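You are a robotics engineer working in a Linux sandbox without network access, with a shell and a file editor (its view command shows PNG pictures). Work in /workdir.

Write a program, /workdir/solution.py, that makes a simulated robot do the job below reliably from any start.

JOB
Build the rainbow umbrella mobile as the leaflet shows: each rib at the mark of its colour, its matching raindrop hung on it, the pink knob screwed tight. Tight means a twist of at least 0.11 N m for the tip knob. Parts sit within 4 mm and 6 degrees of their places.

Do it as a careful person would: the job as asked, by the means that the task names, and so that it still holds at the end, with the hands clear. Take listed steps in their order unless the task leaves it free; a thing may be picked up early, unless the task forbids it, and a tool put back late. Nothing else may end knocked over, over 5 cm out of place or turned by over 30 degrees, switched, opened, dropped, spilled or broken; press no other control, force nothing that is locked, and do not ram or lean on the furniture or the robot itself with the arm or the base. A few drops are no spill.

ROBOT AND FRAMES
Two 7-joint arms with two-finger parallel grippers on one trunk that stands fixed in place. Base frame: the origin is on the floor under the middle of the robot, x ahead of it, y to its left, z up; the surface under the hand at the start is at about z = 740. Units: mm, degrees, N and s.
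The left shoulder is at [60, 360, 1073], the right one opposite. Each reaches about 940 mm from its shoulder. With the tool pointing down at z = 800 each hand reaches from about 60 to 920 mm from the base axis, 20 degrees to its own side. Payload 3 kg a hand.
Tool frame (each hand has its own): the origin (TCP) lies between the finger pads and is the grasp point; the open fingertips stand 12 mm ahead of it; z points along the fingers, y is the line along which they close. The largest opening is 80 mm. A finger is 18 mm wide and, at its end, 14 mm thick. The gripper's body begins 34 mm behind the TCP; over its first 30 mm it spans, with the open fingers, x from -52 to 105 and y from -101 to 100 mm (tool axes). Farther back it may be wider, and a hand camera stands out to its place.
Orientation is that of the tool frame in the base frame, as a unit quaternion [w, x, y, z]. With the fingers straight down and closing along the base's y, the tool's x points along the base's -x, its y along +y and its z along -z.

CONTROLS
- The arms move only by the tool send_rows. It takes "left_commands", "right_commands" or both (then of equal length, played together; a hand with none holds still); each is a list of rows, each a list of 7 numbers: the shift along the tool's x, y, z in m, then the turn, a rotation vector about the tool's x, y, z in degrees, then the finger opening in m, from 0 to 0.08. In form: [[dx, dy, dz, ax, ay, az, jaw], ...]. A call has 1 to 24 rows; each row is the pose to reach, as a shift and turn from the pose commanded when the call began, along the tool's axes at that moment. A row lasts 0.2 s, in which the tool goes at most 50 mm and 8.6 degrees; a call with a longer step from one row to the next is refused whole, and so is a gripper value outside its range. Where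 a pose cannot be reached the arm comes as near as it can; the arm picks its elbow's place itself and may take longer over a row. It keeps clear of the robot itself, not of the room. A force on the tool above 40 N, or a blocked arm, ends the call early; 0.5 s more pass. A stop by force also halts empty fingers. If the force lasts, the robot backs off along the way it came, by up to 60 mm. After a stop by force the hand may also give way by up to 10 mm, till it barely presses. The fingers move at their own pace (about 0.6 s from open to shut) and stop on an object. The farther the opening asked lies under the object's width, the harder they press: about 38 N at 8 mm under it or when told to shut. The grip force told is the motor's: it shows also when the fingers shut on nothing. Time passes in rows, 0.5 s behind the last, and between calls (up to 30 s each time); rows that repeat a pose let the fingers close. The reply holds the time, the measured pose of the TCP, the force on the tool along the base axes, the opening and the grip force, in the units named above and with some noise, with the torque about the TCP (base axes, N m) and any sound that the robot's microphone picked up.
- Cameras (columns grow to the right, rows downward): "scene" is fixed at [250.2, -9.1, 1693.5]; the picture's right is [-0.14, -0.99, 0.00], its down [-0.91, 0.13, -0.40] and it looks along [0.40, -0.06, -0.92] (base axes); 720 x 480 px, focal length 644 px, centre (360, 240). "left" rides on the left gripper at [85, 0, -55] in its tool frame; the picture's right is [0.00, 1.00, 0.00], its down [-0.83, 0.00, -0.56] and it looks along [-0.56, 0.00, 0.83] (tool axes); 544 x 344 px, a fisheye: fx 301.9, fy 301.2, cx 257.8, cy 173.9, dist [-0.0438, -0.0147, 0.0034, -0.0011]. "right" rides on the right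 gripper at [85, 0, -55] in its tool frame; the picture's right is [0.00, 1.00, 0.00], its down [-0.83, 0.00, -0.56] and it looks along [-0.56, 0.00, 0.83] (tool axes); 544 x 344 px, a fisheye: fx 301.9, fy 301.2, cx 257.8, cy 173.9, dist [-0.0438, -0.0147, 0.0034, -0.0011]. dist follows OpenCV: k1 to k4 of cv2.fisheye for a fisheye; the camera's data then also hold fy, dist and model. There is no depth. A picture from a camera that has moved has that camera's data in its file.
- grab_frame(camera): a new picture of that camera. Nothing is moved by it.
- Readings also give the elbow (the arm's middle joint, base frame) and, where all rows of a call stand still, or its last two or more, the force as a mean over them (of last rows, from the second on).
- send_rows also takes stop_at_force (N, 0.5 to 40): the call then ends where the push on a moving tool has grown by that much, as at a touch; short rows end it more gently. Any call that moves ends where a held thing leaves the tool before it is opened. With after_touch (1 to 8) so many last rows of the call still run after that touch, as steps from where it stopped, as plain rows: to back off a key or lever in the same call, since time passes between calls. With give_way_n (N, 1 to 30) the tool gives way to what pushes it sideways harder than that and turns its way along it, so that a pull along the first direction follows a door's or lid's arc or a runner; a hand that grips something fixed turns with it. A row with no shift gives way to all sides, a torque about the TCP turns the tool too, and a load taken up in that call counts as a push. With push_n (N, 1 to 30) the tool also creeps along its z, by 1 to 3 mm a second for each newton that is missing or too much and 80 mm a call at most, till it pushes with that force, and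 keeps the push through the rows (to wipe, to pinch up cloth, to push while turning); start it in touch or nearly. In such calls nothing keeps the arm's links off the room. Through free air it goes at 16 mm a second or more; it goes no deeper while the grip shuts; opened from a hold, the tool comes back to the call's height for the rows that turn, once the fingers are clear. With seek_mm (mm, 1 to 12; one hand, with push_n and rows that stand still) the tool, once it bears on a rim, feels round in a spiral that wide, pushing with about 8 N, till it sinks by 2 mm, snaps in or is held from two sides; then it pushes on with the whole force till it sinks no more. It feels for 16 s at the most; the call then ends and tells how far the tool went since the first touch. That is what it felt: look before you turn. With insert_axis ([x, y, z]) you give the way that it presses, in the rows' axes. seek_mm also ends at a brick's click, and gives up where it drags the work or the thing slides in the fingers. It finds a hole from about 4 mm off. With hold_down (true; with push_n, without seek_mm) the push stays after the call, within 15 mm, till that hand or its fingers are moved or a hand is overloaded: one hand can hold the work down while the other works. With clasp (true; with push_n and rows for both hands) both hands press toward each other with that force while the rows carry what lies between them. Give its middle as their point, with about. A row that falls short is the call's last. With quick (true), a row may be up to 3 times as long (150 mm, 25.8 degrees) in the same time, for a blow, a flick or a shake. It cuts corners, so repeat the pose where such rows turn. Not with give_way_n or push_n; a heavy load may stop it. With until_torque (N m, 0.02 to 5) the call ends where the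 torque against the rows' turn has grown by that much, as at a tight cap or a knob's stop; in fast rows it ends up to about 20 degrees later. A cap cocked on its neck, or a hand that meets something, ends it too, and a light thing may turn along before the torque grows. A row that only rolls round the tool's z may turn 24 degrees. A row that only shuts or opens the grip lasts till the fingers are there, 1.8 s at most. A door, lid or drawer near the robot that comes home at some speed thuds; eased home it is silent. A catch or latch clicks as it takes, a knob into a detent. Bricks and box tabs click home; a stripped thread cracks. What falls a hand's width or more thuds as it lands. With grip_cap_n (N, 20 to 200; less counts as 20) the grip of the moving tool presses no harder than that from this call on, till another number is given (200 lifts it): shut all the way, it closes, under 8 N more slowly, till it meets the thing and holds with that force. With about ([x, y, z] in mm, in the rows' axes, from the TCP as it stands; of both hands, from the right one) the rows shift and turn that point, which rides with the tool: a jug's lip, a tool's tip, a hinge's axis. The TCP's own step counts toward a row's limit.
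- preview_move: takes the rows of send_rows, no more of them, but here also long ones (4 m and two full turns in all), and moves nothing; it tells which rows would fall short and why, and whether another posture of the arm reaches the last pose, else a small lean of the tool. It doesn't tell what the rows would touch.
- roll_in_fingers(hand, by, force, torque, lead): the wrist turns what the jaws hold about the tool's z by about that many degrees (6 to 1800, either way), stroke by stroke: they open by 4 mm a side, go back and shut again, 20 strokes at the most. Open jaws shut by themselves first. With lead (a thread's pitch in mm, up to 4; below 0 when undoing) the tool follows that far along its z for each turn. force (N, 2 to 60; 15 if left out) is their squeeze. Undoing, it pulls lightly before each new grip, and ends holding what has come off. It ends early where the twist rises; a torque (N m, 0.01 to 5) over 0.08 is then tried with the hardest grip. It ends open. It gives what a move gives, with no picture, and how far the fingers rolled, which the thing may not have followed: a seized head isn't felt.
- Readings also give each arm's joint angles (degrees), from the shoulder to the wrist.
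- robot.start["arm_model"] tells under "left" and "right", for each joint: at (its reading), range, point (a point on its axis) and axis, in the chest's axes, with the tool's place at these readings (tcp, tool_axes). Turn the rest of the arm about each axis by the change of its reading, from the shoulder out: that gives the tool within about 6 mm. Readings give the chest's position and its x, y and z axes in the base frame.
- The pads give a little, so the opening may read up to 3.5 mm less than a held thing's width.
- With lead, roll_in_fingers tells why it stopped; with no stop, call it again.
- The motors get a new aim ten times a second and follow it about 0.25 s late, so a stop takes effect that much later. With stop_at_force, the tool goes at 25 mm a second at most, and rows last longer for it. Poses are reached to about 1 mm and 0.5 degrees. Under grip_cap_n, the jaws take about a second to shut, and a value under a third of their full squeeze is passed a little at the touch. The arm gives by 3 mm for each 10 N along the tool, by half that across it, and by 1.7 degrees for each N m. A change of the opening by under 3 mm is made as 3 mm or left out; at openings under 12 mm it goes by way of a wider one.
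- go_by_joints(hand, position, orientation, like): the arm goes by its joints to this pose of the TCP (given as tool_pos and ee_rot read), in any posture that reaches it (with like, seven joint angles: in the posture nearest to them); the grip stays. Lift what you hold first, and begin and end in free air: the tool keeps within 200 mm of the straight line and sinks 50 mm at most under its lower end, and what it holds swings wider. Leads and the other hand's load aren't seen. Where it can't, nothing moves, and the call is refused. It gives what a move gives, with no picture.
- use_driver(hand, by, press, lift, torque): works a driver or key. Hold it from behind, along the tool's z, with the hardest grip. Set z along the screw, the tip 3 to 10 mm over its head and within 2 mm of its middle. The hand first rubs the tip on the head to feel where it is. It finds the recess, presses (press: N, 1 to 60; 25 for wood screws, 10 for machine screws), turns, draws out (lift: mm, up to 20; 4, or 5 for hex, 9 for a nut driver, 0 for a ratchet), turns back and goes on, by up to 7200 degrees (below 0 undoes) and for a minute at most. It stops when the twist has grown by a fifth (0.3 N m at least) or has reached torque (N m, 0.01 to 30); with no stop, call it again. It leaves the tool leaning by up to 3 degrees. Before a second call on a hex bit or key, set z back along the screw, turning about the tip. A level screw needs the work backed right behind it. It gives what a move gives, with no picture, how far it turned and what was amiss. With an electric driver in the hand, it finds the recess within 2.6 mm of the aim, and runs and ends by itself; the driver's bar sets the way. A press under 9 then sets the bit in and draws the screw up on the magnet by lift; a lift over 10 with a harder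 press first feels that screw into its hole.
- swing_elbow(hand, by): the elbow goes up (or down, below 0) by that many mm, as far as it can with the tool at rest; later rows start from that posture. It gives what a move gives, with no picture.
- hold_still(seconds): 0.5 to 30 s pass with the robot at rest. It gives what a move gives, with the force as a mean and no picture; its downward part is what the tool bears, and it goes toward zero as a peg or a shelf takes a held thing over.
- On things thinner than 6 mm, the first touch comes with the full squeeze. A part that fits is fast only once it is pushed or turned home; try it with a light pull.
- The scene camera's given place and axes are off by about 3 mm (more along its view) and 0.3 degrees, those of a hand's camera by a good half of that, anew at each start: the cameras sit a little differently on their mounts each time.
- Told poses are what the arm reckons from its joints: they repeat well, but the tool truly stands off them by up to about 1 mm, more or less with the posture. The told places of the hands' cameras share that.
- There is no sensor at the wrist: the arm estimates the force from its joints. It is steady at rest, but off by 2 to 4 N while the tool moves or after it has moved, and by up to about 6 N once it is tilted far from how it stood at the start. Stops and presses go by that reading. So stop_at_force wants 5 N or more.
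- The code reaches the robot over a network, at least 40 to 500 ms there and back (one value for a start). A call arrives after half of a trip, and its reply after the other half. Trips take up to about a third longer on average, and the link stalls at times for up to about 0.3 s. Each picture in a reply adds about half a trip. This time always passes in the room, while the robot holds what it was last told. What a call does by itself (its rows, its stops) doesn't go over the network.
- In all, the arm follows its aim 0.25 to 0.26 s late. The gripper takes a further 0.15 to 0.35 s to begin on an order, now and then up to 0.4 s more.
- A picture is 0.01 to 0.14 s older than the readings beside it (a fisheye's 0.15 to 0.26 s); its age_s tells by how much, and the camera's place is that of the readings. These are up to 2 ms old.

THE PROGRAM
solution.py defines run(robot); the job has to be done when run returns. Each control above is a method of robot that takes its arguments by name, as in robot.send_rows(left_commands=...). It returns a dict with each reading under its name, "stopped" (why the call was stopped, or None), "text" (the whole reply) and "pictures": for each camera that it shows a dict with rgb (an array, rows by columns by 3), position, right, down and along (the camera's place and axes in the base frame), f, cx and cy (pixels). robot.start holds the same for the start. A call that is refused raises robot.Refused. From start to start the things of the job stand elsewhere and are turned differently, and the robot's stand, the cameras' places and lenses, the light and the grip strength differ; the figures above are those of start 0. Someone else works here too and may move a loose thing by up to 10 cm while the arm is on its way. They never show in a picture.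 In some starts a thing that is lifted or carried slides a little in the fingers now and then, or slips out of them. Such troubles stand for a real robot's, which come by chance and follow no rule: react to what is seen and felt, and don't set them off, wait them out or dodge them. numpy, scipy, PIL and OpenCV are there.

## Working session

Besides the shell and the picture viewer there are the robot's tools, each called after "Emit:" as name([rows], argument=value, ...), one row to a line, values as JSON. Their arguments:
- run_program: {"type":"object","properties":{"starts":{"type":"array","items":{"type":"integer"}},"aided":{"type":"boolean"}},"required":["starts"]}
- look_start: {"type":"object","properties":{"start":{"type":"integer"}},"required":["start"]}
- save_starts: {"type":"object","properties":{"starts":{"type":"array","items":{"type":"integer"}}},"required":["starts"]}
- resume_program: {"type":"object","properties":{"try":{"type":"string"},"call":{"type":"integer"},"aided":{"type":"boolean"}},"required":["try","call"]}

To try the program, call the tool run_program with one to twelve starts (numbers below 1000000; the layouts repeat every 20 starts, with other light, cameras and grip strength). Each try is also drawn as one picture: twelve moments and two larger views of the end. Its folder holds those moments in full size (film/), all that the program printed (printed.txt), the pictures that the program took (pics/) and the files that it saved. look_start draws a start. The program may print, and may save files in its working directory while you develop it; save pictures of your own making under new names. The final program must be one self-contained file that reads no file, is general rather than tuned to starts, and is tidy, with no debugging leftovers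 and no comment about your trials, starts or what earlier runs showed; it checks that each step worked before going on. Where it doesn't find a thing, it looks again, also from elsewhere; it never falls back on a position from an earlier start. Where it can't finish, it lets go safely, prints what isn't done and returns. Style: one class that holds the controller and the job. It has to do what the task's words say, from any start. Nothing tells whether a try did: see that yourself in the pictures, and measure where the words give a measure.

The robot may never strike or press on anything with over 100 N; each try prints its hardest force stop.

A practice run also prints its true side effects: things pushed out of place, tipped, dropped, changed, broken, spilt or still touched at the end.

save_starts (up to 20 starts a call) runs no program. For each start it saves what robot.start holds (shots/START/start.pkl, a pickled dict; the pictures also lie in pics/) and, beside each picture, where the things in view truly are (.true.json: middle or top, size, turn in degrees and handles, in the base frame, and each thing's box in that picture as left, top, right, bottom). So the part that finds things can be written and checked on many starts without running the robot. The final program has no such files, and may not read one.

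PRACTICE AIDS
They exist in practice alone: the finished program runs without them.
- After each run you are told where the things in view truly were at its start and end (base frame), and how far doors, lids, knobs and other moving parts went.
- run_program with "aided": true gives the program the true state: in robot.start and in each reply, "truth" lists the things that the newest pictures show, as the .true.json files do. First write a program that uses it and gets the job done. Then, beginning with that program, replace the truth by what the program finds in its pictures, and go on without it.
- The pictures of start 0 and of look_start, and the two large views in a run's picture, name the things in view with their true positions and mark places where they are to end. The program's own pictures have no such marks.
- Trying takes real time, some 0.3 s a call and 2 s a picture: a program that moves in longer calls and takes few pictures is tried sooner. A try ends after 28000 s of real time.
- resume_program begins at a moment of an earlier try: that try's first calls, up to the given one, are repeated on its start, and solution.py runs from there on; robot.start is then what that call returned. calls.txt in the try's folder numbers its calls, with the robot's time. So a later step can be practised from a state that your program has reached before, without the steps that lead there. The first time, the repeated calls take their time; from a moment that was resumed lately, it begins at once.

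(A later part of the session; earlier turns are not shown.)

```bash
cd /workdir; sed -n 1,600p src/3_job.py
```

```text
# ------------------------------------------------------------------ the job

HANDS = ("left", "right")
OTHER = {"left": "right", "right": "left"}
SIDE = {"left": 1.0, "right": -1.0}
SHOULDER = {"left": np.array([60.0, 360.0]), "right": np.array([60.0, -360.0])}
SHOULDER_HEIGHT = 1073.0
REACH = 722.0               # from a shoulder to its wrist
CLEAR_HEIGHT = 945.0        # above all that stands on the table
TABLE_FRONT = 200.0         # before the racks' middle
ELBOW_ROOM = 178.0          # round the stand's axis, for a hand beside the ribs
TIGHT = 0.11
PITCH = 1.2                 # of the stud's thread
FLAT = ("rib", "raindrop")
RIBS = [colour + " rib" for colour in COLOURS]
RAINDROPS = [colour + " raindrop" for colour in COLOURS]
FITTER = {"rib": "left", "raindrop": "right"}
MIDDLE = {"rib": (22.0, 0.0, 28.0), "raindrop": (0.0, 0.0, -25.0)}
WRIST_MIDDLE = -45.0        # of the last joint
NOTCH = shift(80.6, 0.0, -2.2)      # a hanging raindrop's hole, in its rib's frame
DROP_LEAN = 15.0            # outward, so that the inner finger clears the rib
LET_GO = (-4.8, -0.2, 23.0)         # out, up and lean from which a raindrop swings square in its notch
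WAY_OFF = (19.6, 34.2, 8.0)         # the same for the parted fingers, clear of that swing
CAMERA_DOWN, CAMERA_UP = -22.0, 42.0        # how far a hand can lean just over the table
SAG = 1.5                   # of a rib in its slot
ASKEW = 4.8                 # a raindrop that hangs further from square is hung anew
GENTLY = {"speed": 25.0, "stop_at_force": 8.0}
TRIES = 8


# A grip: the tool in a part's frame, the width between the fingers, what can be done so and how
# much wider the fingers come. The part can be fitted as it is held, or passed to the other hand,
# or only laid out elsewhere.
Grip = namedtuple("Grip", "tool width use spare", defaults=[14.0])
FIT, PASS, LAY, USELESS = range(4)
SHUT = Grip(np.eye(4), 0.0, USELESS, 0.0)
TIPS = shift(z=10.5)        # where the fingers hold a flat part by its edges


class Trouble(Exception):
    """A step did not work; `missing` names a thing that has to be looked for."""

    def __init__(self, text, missing=None):
        super().__init__(text)
        self.missing = missing


class Blocked(Trouble):
    """A thing can't be taken as it lies."""


def kind_of(name):
    return name.split()[-1]


def rib_of(raindrop):
    return raindrop.replace("raindrop", "rib")


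def slot_pose(stand, colour):
    return stand @ turn(z=colour * SECTOR) @ shift(x=SLOT_RADIUS)


def upright(pose, height):
    return shift(*spot(pose)[:2], height) @ turn(z=bearing(pose[:3, 0]))


def levelled(pose, about):
    """The pose of a flat part, turned level about a point."""
    return turned(pose, least_turn(pose[:3, 1], (0, 0, np.sign(pose[2, 1]))), about)


def resting(item, pose):
    """The pose of a flat part made level where it nearly is, and lifted out of the table."""
    if abs(pose[2, 1]) > np.cos(np.radians(8.0)):
        pose = levelled(pose, carry(pose, item["shape"]["skin"].mean(0)))
    return shift(z=max(TABLE - carry(pose, item["shape"]["skin"])[:, 2].min(), 0.0)) @ pose


def settled(knob):
    """The knob's pose with its y level, and upright where it nearly is."""
    tilt = np.degrees(np.arccos(min(knob[2, 2], 1.0)))
    middle = shift(*spot(knob @ KNOB_MIDDLE)) @ turn(z=bearing(knob[:3, 2]))
    return middle @ turn(y=tilt * (tilt > 35.0)) @ inv(KNOB_MIDDLE)


def by_edge(grip):
    """Whether a tool, given in a flat part's frame, stands square to that part."""
    return abs(grip[1, 2]) > 0.7


def face_grip(x, z, angle, camera=0, use=FIT):
    return Grip(shift(x, 0, z) @ turn(y=angle) @ turn(z=camera) @ turn(x=180), 4.0, use)


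def edge_grips(x, z, width, angles, use):
    return [Grip(shift(x, 0, z) @ turn(y=angle) @ turn(z=side) @ turn(y=90) @ inv(TIPS), width, use)
            for angle in angles for side in (-90, 90)]


def round_grips(height, width):
    return [Grip(shift(z=height) @ turn(z=angle) @ turn(x=180), width, FIT) for angle in range(0, 360, 15)]


GRIPS = {
    "rib": [Grip(shift(17, 0, 49 + 0.6 * abs(angle)) @ turn(x=180 + angle), 4.0, FIT) for angle in (0, -5, 5)],
    "raindrop": [face_grip(0, 35, 0, camera) for camera in (0, 180)],
    "ring": round_grips(14.5, 36.0),
    "knob": round_grips(16.0, 25.0),
}
# For parts that have fallen.
SPARE_GRIPS = {
    "rib": [face_grip(x, z, angle) for x, z in ((17, 49), (38, 43)) for angle in (-12, 12)]
    + [face_grip(x, z, angle, 180, PASS) for x, z, angle in ((-10, 12, -98), (-10, 8, -124), (-2, -9, -150))]
    + [face_grip(x, z, angle, camera, LAY) for camera in (0, 180)
       for x, z, angle in ((-6, 52, -30), (55, 33, 40), (86, 3, 100), (50, 5, 170), (0, -8, 200))]
    + edge_grips(0, -13, 12.0, (0, -10, 10), PASS) + edge_grips(0, -13, 12.0, (170, 180, 190), LAY)
    + edge_grips(18, 27.5, 55.0, (78, 90, 102, 258, 270, 282), LAY)
    + edge_grips(88, 4, 8.5, (70, 90, 110, 250, 270, 290), LAY),
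    "raindrop": [face_grip(0, 33, angle, camera) for angle in (-12, 12) for camera in (0, 180)]
    + [face_grip(*arc(0, -27, 16, 90 - angle, 0, 1)[0], angle, 180 * (angle < 0), PASS)
       for angle in (-150, -124, -98, 98, 124, 150)]
    + [face_grip(0, z, angle, camera, LAY) for camera in (0, 180) for z, angle in ((30, -60), (30, 60), (-43, 180))]
    + edge_grips(0, -27, 36.0, (0, -12, 12, -24, 24), PASS) + edge_grips(0, -27, 36.0, (160, 180, 200), LAY)
    + edge_grips(0, 10, 19.0, (0, -14, 14, 166, 180, 194), LAY),
}


def plumb(grip, pose):
    """What becomes of a grip on a fallen part at this pose when the hand stays upright."""
    tool = pose @ grip.tool
    tilt = least_turn(tool[:3, 2], (0, 0, -1))
    if norm(tilt) < 6.5:
        return grip
    if by_edge(grip.tool):
        about, skew, spare = spot(tool @ TIPS), norm(tilt), grip.spare
    else:
        about, skew, spare = spot(tool), abs(tilt @ tool[:3, 1]), grip.spare + 30.0 * abs(tool[2, 1])
    use = USELESS if norm(tilt) > 44.0 else LAY if skew > 14.0 else grip.use
    return Grip(inv(pose) @ turned(tool, tilt, about), grip.width, use, spare)


def toppled_grips(knob):
    """Grips across a toppled knob about which the hand can turn it toward upright."""
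    middle = shift(*spot(knob @ KNOB_MIDDLE)) @ turn(z=bearing(knob[:3, 2]))
    return [Grip(inv(knob) @ middle @ turn(z=side) @ DOWN @ turn(y=tilt) @ shift(z=-5.0), 25.0, LAY)
            for side in (0, 180) for tilt in np.linspace(CAMERA_DOWN, CAMERA_UP, 7)]


def room(tool, opening, points):
    """The least gap between points and the hand as it comes along its z."""
    points = carry(inv(tool), points)
    gaps = [np.maximum(low - [0, 0, 1000] - points, points - high) for _, low, high, _ in hand_shape(opening)["solids"]]
    return min((norm(np.maximum(gap, 0), axis=1) + np.minimum(gap.max(1), 0)).min() for gap in gaps)


def apart(a, b):
    """The level distance between two poses."""
    return norm(spot(a)[:2] - spot(b)[:2])


class MobileBuilder:
    def __init__(self, robot):
        self.robot = robot
        self.readings = dict(robot.start)
        self.opening = {hand: 80.0 for hand in HANDS}
        self.mount = {}             # hand: the correction of its camera's place
        self.white = {}
        self.overviews = 0
        self.troubled = False
        self.things = {}
        self.racked = set()         # the flat parts that stand untouched in their racks
        self.lost = set()           # what has to be looked for before it is used
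        self.held = {}              # hand: the name of what it holds, and the tool in that thing's frame
        self.grip = {}              # hand: the grip that it last shut with
        self.squeezed = {}          # hand: its width when its hold was last checked
        self.mounted = ["stand"]    # the stand and all that is on it
        self.area = None            # the cells of the table round the racks
        self.site = None            # where the mobile is built
        self.vacated = {}           # hand: where its tool last took a part
        self.tried = Counter()      # the grips tried on parts that have gone astray

    # -------------------------------------------------------------- moving

    def tool(self, hand):
        w, x, y, z = self.readings[hand + "_ee_rot"]
        pose = shift(*self.readings[hand + "_tool_pos"])
        pose[:3, :3] = Rotation.from_quat([x, y, z, w]).as_matrix()
        return pose

    def width(self, hand):
        return self.readings[hand + "_grip_width"]

    def pose(self, name):
        return self.things[name]["pose"]

    def set_pose(self, name, pose):
        motion = pose @ inv(self.pose(name))
        for key in self.body(name):
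            self.things[key]["pose"] = motion @ self.pose(key)

    def call(self, control, **arguments):
        reply = getattr(self.robot, control)(**arguments)
        self.readings.update(reply)
        for hand, (name, grip) in self.held.items():
            self.set_pose(name, self.tool(hand) @ inv(grip))
            if self.width(hand) < self.squeezed[hand] / 2:
                del self.held[hand]
                raise Trouble(f"the {name} has slipped out", name)
        return reply

    def wrist(self, hand, pose):
        """The middle of the wrist's range at this place, as a turn about the vertical."""
        return bearing(spot(pose)[:2] - SHOULDER[hand]) - 50.0 * SIDE[hand]

    def yaw(self, hand, pose):
        return wrap(bearing(pose[:3, 1]) - 90.0, self.wrist(hand, pose))

    def strain(self, hand, pose):
        """Below 1 where the arm reaches a pose, and the smaller the more easily."""
        x, y, z = carry(inv(pose @ shift(z=-210.0)), [*SHOULDER[hand], SHOULDER_HEIGHT])
        return max(np.hypot(np.hypot(x, y) - 88.0, z) / REACH,
                   abs(self.yaw(hand, pose) - self.wrist(hand, pose)) / 157.0)

    def send(self, hand, poses, start=None, **options):
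        """Plays poses as rows; tells whether they all ran."""
        start = self.tool(hand) if start is None else start
        rows = [[*(step[:3] / 1000), *step[3:], self.opening[hand] / 1000]
                for step in (untwist(inv(start) @ pose) for pose in poses)]
        reply = self.call("send_rows", **{hand + "_commands": np.array(rows).tolist()}, **options)
        miss = untwist(inv(poses[-1]) @ self.tool(hand))
        return not reply["stopped"] and norm(miss[:3]) < 12.0 and norm(miss[3:]) < 4.0

    def leg(self, hand, start, goal, speed):
        """The poses of a straight move that eases in and out."""
        way, tilt = spot(goal) - spot(start), least_turn(start[:3, 2], goal[:3, 2])
        roll = wrap(untwist(inv(turn(*tilt) @ start) @ goal)[5], self.yaw(hand, start) - self.yaw(hand, goal))
        count = int(max(norm(way) / (0.2 * speed), (abs(roll) + norm(tilt)) / 8.2) + 2.0)
        pace = np.minimum(np.minimum(np.arange(1, count + 1), np.arange(count, 0, -1)) / 2.0, 1.0)
        return [shift(*(part * way)) @ turned(start, part * tilt, spot(start)) @ turn(z=part * roll)
                for part in np.cumsum(pace) / pace.sum()]

    def move(self, hand, *goals, speed=220.0, **options):
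        """Goes through the goals on straight ways; tells whether the hand got there."""
        poses = [self.tool(hand)]
        for goal in goals:
            poses += self.leg(hand, poses[-1], goal, speed)
        poses.append(poses[-1])
        for chunk in np.array_split(np.arange(1, len(poses)), int(np.ceil((len(poses) - 1) / 21))):
            if not self.send(hand, [poses[k] for k in chunk], poses[chunk[0] - 1], **options):
                return False
        return True

    def go(self, hand, *goals, **options):
        if not self.move(hand, *goals, **options):
            raise Trouble(f"the {hand} hand did not get where it should")

    def slide(self, hand, place, **options):
        """Shifts the held part to a place without turning it; tells whether it got there."""
        way = spot(place) - spot(self.pose(self.held[hand][0]))
        return self.move(hand, shift(*way) @ self.tool(hand), **options)

    def settle(self, hand, pose):
        """Brings the held part to a pose in free air and makes up for what the arm falls short."""
        self.go(hand, self.tool_for(hand, pose), **GENTLY)
        for _ in range(2):
            if norm(spot(pose) - spot(self.pose(self.held[hand][0]))) > 0.6:
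                self.slide(hand, pose)

    def rise(self, hand, height):
        self.go(hand, self.tool(hand) @ shift(z=-height), speed=70.0)

    def over(self, hand, pose):
        """The pose lifted till the hand and its load clear all that is on the table."""
        points = [(0, 0, 15), (0, 102, -34), (0, -102, -34), (106, 0, -38)]
        if hand in self.held:
            name, grip = self.held[hand]
            points += list(carry(inv(grip), self.things[name]["shape"]["skin"])) * (kind_of(name) in FLAT)
        return shift(z=max(CLEAR_HEIGHT - carry(pose, points)[:, 2].min(), 0.0)) @ pose

    def straighten(self, hand, may_rise=False):
        """Keeps the elbow in the arm's upright plane, away from the room to either side.

        An upper arm that stands upright can't be turned into that plane; raising the hand leans it back.
        """
        joints = self.readings[hand + "_joint angles"]
        if abs(joints[2]) > 15.0:
            rise = 11.0 * (joints[1] + 8.0) * (may_rise and abs(joints[1]) < 6.0)
            toward = bearing(spot(self.tool(hand) @ shift(z=-210.0))[:2] - SHOULDER[hand])
            self.call("go_by_joints", hand=hand, position=(spot(self.tool(hand)) + (0, 0, rise)).tolist(),
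                      orientation=list(self.readings[hand + "_ee_rot"]),
                      like=[float(-SIDE[hand] * toward), joints[1], 0.0, *joints[3:]])

    def travel(self, hand, goal, opening=None, **descent):
        """Up, across and down; empty fingers take the opening once they are up."""
        for pose in (self.tool(hand), goal):
            corner = self.over(hand, pose)
            if norm(untwist(inv(self.tool(hand)) @ corner)) > 3.0:
                self.go(hand, corner)
            self.straighten(hand, apart(corner, goal) > 100.0)
            if opening is not None and hand not in self.held:
                self.opening[hand] = opening
        if corner[2, 3] > goal[2, 3]:
            self.go(hand, goal, **descent)

    def rest(self, hand):
        right = -355.0 if self.site is None else self.site[1, 3] - 320.0
        return {"left": shift(340.0, 340.0, 1130.0), "right": shift(470.0, right, 1080.0)}[hand] @ DOWN

    def park(self, hand):
        """Takes a hand aside; it draws back last, which keeps the elbow in."""
        if apart(self.tool(hand), self.rest(hand)) > 30.0:
            self.travel(hand, self.over(hand, shift(150.0, 0.0, -70.0) @ self.rest(hand)))
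            self.travel(hand, self.rest(hand))

    def roll(self, hand, angle, **options):
        """Turns the hand about its own axis."""
        parts = (1 - np.cos(np.linspace(0.0, np.pi, int(abs(angle) / 12.0) + 5))) / 2
< truncated lines 321-336 >
...     self.set_pose(name, self.tool(hand) @ pose)

    def holder(self, name):
        return next((hand for hand, (key, _) in self.held.items() if key == name), None)

    def release(self, hand, opening):
        self.held.pop(hand, None)
        self.set_fingers(hand, opening)

    def tool_for(self, hand, pose):
        """Where the tool has to be for the part that it holds to be at `pose`."""
        return pose @ self.held[hand][1]

    def skin(self, names):
        return np.vstack([carry(self.pose(name), self.things[name]["shape"]["skin"]) for name in names])

    def body(self, name):
        """The things that move with a thing."""
        return self.mounted if name == "stand" else [name]

    def surroundings(self, name):
        return self.skin([key for key in self.things if key not in self.body(name) and not self.holder(key)])

    def overreach(self, pose):
        """How far the hand goes behind the racks, where the leaflet leans back, or far to their sides."""
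        x, y, z = carry(pose, [(0, 101, -36), (0, -101, -36), (106, 0, -38), (-53, 0, -42)]).T
        behind = x - self.pose("rib rack")[0, 3] - 0.65 * (z - TABLE) - 125.0
        right = self.pose("raindrop rack")[1, 3] - 240.0 - y
        left = np.minimum(y - self.pose("rib rack")[1, 3] - 150.0, TABLE + 150.0 - z)
        return max(behind.max(), right.max(), 5.0 * left.max(), 0.0)

    # -------------------------------------------------------------- seeing

    def look(self, hand):
        picture = self.call("grab_frame", camera=hand)["pictures"][hand]
        u, _, v = np.linalg.svd(np.array([picture["right"], picture["down"], picture["along"]]).T)
        told = shift(*picture["position"])
        told[:3, :3] = u @ v
        tool = told @ inv(CAMERA)
        if hand not in self.white:
            self.white[hand] = white_balance(picture["rgb"])
        return {"rgb": (picture["rgb"] / self.white[hand]).astype(np.float32),
                "pose": tool @ self.mount.get(hand, np.eye(4)) @ CAMERA, "tool": tool, "hand": hand,
                "opening": self.width(hand), "focal": np.array([picture["f"], picture["fy"]]),
                "centre": np.array([picture["cx"], picture["cy"]]) - 0.5, "dist": list(picture["dist"]),
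                "hands": [thing(hand_shape(self.width(h)), self.tool(h)) for h in HANDS]}

    def calibrate(self, hand, views):
        """Finds how the camera sits on the hand from the finger pads in its pictures."""
        own = [{**view, "pose": CAMERA, "hands": []} for view in views]
        motion, share, _ = fit(own, [thing(pads_shape(views[0]["opening"]), np.eye(4), DARK)],
                               [2, 2, 2, 0.2, 0.2, 0.2], reaches=(12, 8, 4, 2, 2), frame=shift(*spot(CAMERA)))
        if share < 0.5:
            raise Trouble(f"the {hand} camera does not show its fingers")
        self.mount[hand] = inv(motion)
        for view in views:
            view["pose"] = view["tool"] @ self.mount[hand] @ CAMERA

    def match(self, views, names, slack, guess=None, **options):
        """Fits known things as one body; gives the first one's pose, the share and the points found."""
        guess = self.pose(names[0]) if guess is None else guess
        step = guess @ inv(self.pose(names[0]))
        items = [{**self.things[name], "pose": step @ self.pose(name)} for name in names]
        others = [item for name, item in self.things.items() if name not in names]
        motion, share, found = fit(views, items, slack, others, **options)
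        return motion @ guess, share, found

    def locate(self, views, name, slack, least=0.6, **options):
        """Corrects the pose of a thing that is about where it is thought to be; tells whether it is."""
        pose, share, _ = self.match(views, self.body(name), slack, **options)
        if share > least:
            self.set_pose(name, pose)
        return share > least

    def find_rack(self, views, kind):
        best = 0.0, None, None
        for guess in rack_guesses(views, SHAPES[kind + " rack"]):
            parts = [thing(SHAPES[kind], guess @ place) for place in RACK_PLACES[kind]]
            votes = np.array([face_tones(views, part, [p for p in parts if p is not part]) for part in parts])
            for part, tone in zip(parts, linear_sum_assignment(-votes)[1]):
                part["tone"] = tone
            motion, share, _ = fit(views, parts, [6, 6, 0.01, 0.1, 0.1, 3], reaches=(8, 6, 4, 3, 2), frame=guess)
            if share > best[0]:
                best = share, motion @ guess, [{**part, "pose": motion @ part["pose"]} for part in parts]
        share, rack, parts = best
        if share > 0.4:
            self.things[kind + " rack"] = thing(SHAPES[kind + " rack"], rack)
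            for part in parts:
                self.things[f"{COLOURS[part['tone']]} {kind}"] = part
                self.racked.add(f"{COLOURS[part['tone']]} {kind}")
        return share > 0.4

    def find(self, views, name, least=0.55):
        """Searches all that the views show for a thing; tells whether it is there."""
        item = self.things.setdefault(name, thing(SHAPES[kind_of(name)], np.eye(4),
                                                  {"ring": DARK, "knob": PINK}.get(name)))
        names, slack, reaches = [name], [8, 8, 0.3, 0.1, 0.1, 0.1], (14, 9, 6, 4, 2.5, 2)
        if name == "stand":
            ribs = [self.things[key]["tone"] for key in self.mounted if kind_of(key) == "rib"]
            names, guesses, slack = self.mounted, stand_guesses(views, self.area, ribs), [*slack[:5], 6]
        elif kind_of(name) in FLAT:
            twins = [other for other in self.things.values() if other is not item and other["tone"] == item["tone"]]
            guesses = [item["pose"], *tumbled_guesses(views, item, twins, self.area)]
            slack, reaches = [4, 4, 4, 6, 6, 6], (8, 5, 3, 2, 2)
        else:
            guesses = {"ring": ring_guesses, "knob": knob_guesses}[name](views, self.area)
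            if name in self.lost and len(self.mounted) > 1:
                guesses.append(self.pose("stand") @ shift(z={"ring": RING_SEAT, "knob": STUD_TOP - 4.0}[name]))
            if name in self.lost and name == "knob":
                guesses, slack = guesses + toppled_guesses(guesses[:3]), [8, 8, 8, 25, 25, 0.1]
        matches = [(*self.match(views, names, slack, guess, reaches=reaches), guess[2, 3]) for guess in guesses]
        pose, share, found, height = max(matches, key=lambda match: match[1] * match[2] * (match[1] > least))
        if share > least and found > 30:
            self.set_pose(name, resting(item, pose) if kind_of(name) in FLAT
                          else settled(pose) if name == "knob" else upright(pose, height))
        return share > least and found > 30

    def overview(self):
        """Pictures of the whole table from both hands, from other places each time."""
        views, aside = [], shift(*[(0, 0), (45, -50), (-40, 45)][self.overviews % 3])
        self.overviews += 1
        for hand, y in (("left", 110.0), ("right", -230.0)):
            self.park(OTHER[hand])
            own = []
            for x, tilt in ((540.0, 0.0), (620.0, 28.0)):
                self.travel(hand, aside @ shift(x, y, 1060.0) @ turn(y=tilt) @ DOWN, 80.0)
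                own.append(self.look(hand))
            if hand not in self.mount:
                self.calibrate(hand, own)
            views += own
        return views

    def views_round(self, place):
        """Pictures of a place from several sides."""
        hand = min(HANDS, key=lambda hand: (hand in self.held, norm(spot(place)[:2] - SHOULDER[hand])))
        self.park(OTHER[hand])
        views = []
        for angle in (-120.0, -40.0, 40.0, 120.0):
            pose = shift(*spot(place)[:2], 965.0) @ turn(z=self.wrist(hand, place) + angle) @ shift(x=-40.0) @ DOWN
            if self.strain(hand, pose) < 1.0:
                self.travel(hand, self.over(hand, pose), 80.0)
                views.append(self.look(hand))
        return views

    def search(self, name):
        """Looks for a lost thing round its last place, then all over the table."""
        def find_near(least):
            views = self.views_round(self.pose(name))
            return views and self.find(views, name, least)

        if name in self.lost:
            self.racked.discard(name)
            if not (find_near(0.55) or self.find(self.overview(), name, 0.35) and find_near(0.45)):
                raise Trouble(f"the {name} was not found")
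            self.lost.remove(name)

    def see_stand(self, view):
        """Makes sure of the stand's pose, last by its hub alone, as the ribs have play."""
        self.set_pose("stand", upright(self.pose("stand"), HUB_TOP))
        if not (self.locate([view], "stand", [3, 3, 0.3, 0.1, 0.1, 2], 0.5, reaches=(9, 6, 4, 2.5, 2))
                or self.find([view], "stand", 0.35)):
            raise Trouble("the stand is not to be seen", "stand")
        pose, share, found = self.match([view], ["stand"], [1, 1, 0.3, 0.1, 0.1, 1], reaches=(3, 2, 2))
        if share > 0.6 and found > 20:
            self.set_pose("stand", pose)

    def see_rib(self, view, name):
        """Finds how a mounted rib sits in its slot; under the knob it can only give sideways."""
        guess = slot_pose(self.pose("stand"), self.things[name]["tone"]) @ turn(y=SAG)
        slack = [1, 1, 0.1, 0.2, 0.15, 2] if "knob" in self.mounted else [1, 1, 1, 2, 3, 2]
        if not self.locate([view], name, slack, 0.5, guess=guess, reaches=(12, 8, 5, 3, 2, 2)):
            raise Trouble(f"the {name} is not to be seen in its slot", name)

    def survey(self, _):
        views = self.overview()
        for kind in FLAT:
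            if not self.find_rack(views, kind):
                raise Trouble(f"the {kind}s were not found")
        x, left, right = self.pose("rib rack")[0, 3], self.pose("rib rack")[1, 3], self.pose("raindrop rack")[1, 3]
        self.area = ((GRID > (x - TABLE_FRONT, right - 290.0)) & (GRID < (x + 280.0, left + 200.0))).all(2)
        for name in ("stand", "ring", "knob"):
            if not self.find(views, name):
                raise Trouble(f"the {name} was not found")
        y = (left + right) / 2 - 2.0
        reached = [SHOULDER[hand][0] + np.sqrt(farthest ** 2 - (y - SHOULDER[hand][1]) ** 2)
                   for hand, farthest in (("left", 726.0), ("right", 595.0))]
        self.site = shift(min(x - 50.0, *reached), y, HUB_TOP)
        self.vacated["right"] = shift(z=12.0) @ self.free_place("ring") @ DOWN

    # -------------------------------------------------------------- picking up and setting down

    def astray(self, name):
        if name == "knob":
            return self.pose(name)[2, 2] < 0.8
        return kind_of(name) in FLAT and name not in self.racked

    def grips(self, name):
        if self.astray(name) and name == "knob":
            return toppled_grips(self.pose(name))
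        if self.astray(name):
            return [plumb(grip, self.pose(name)) for grip in GRIPS[kind_of(name)] + SPARE_GRIPS[kind_of(name)]]
        if name != "stand":
            return GRIPS[kind_of(name)]
        if "knob" in self.mounted:
            return round_grips(KNOB_SEAT + 16.0, 25.0)
        if len(self.mounted) > 1:
            return round_grips((KNOB_SEAT if "ring" in self.mounted else RING_SEAT) + 14.0, 5.0)
        return round_grips(48.0, 14.0)

    def access(self, hands, grip, tool, points):
        """For each of the hands that gets at this pose of the tool, how well it does."""
        if tool[2, 3] < TABLE + 12.4 or self.overreach(tool) > 100.0:
            return {}
        hands = [hand for hand in hands
                 if self.strain(hand, tool) < 1.0 and apart(tool, self.rest(OTHER[hand])) > 220.0]
        gap = 10.0 * bool(hands)
        for pose in (shift(z=4.0 * by_edge(grip.tool)) @ tool,
                     *(shift(z=height) @ tool @ shift(z=-50.0) for height in (30.0, 60.0, 90.0, 120.0))):
            if gap > 1.5:
                gap = min(gap, room(pose, grip.width + grip.spare, points))
        merit = gap - min(self.overreach(tool), 20.0) - 0.05 * self.overreach(tool) - 1.5 * lean(tool)
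        return {hand: merit - self.strain(hand, tool) for hand in hands if gap > 1.5}

    def best_grip(self, name, hands=HANDS, goal=None, worst=LAY):
        """The merit, the rank and the hand of the grip that suits best, also at `goal`; None if there is none."""
        grips, points, options = self.grips(name), self.surroundings(name), []
        for rank, grip in enumerate(grips):
            tool = self.pose(name) @ grip.tool
            merits = self.access(hands if grip.use <= worst else [], grip, tool, points)
            for hand in merits if goal is None else self.access(merits, grip, goal @ grip.tool, points):
                fitter = FITTER.get(kind_of(name), hand)
                cost = 70.0 * grip.use or 1.5 * lean(grip.tool) * (lean(grip.tool) > 10.0)
                cost += 40.0 * (hand != {FIT: fitter, PASS: OTHER[fitter], LAY: "right"}[grip.use])
                cost += 40.0 * abs(grip.tool[1, 1]) * by_edge(grip.tool) + 25.0 * self.tried[name, rank, hand]
                cost += 3.0 * norm(least_turn(grip.tool[:3, 2], (0, 0, -1))) * (name == "knob")
                cost += 0.002 * abs(self.yaw(hand, tool) - self.yaw(hand, self.tool(hand)))
                options.append((merits[hand] - cost, rank, hand))
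        return max(options, default=None)

    def would_do(self, moved, pose, test):
        """Whether a thing would stand free at another pose, and `test()` hold."""
        before = self.pose(moved)
        self.set_pose(moved, shift(z=6.0) @ pose)
        free = KDTree(self.surroundings(moved)).query(self.skin(self.body(moved)))[0].min() > 5.5
        self.set_pose(moved, pose)
        result = free and test()
        self.set_pose(moved, before)
        return result

    def move_aside(self, name, test):
        """Moves the stand away from a part, between the racks, if there is a place at which `test()` holds."""
        stand, middle = self.pose("stand"), shift(self.pose("rib rack")[0, 3], self.site[1, 3], HUB_TOP)
        places = [shift(x, y) @ middle @ turn(z=bearing(stand[:3, 0]))
                  for x in (-130, -85, -40, 0, 45) for y in (-50, 0, 45, 85)]
        for place in sorted(places, key=lambda place: apart(place, stand)):
            if apart(place, self.pose(name)) > apart(stand, self.pose(name)) + 20.0 \
                    and all(self.best_grip("stand", [hand], place) for hand in HANDS) \
                    and self.would_do("stand", place, test):
                self.move_stand(place)
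                raise Trouble(f"the stand was in the way of the {name}", name)

    def best_push(self, name):
        """The hand and its first and last pose that get a part clear of what hems it in; None if there is no way."""
        skin, points = self.skin([name]), self.surroundings(name)
        if skin[:, 2].max() > TABLE + 8.0:
```

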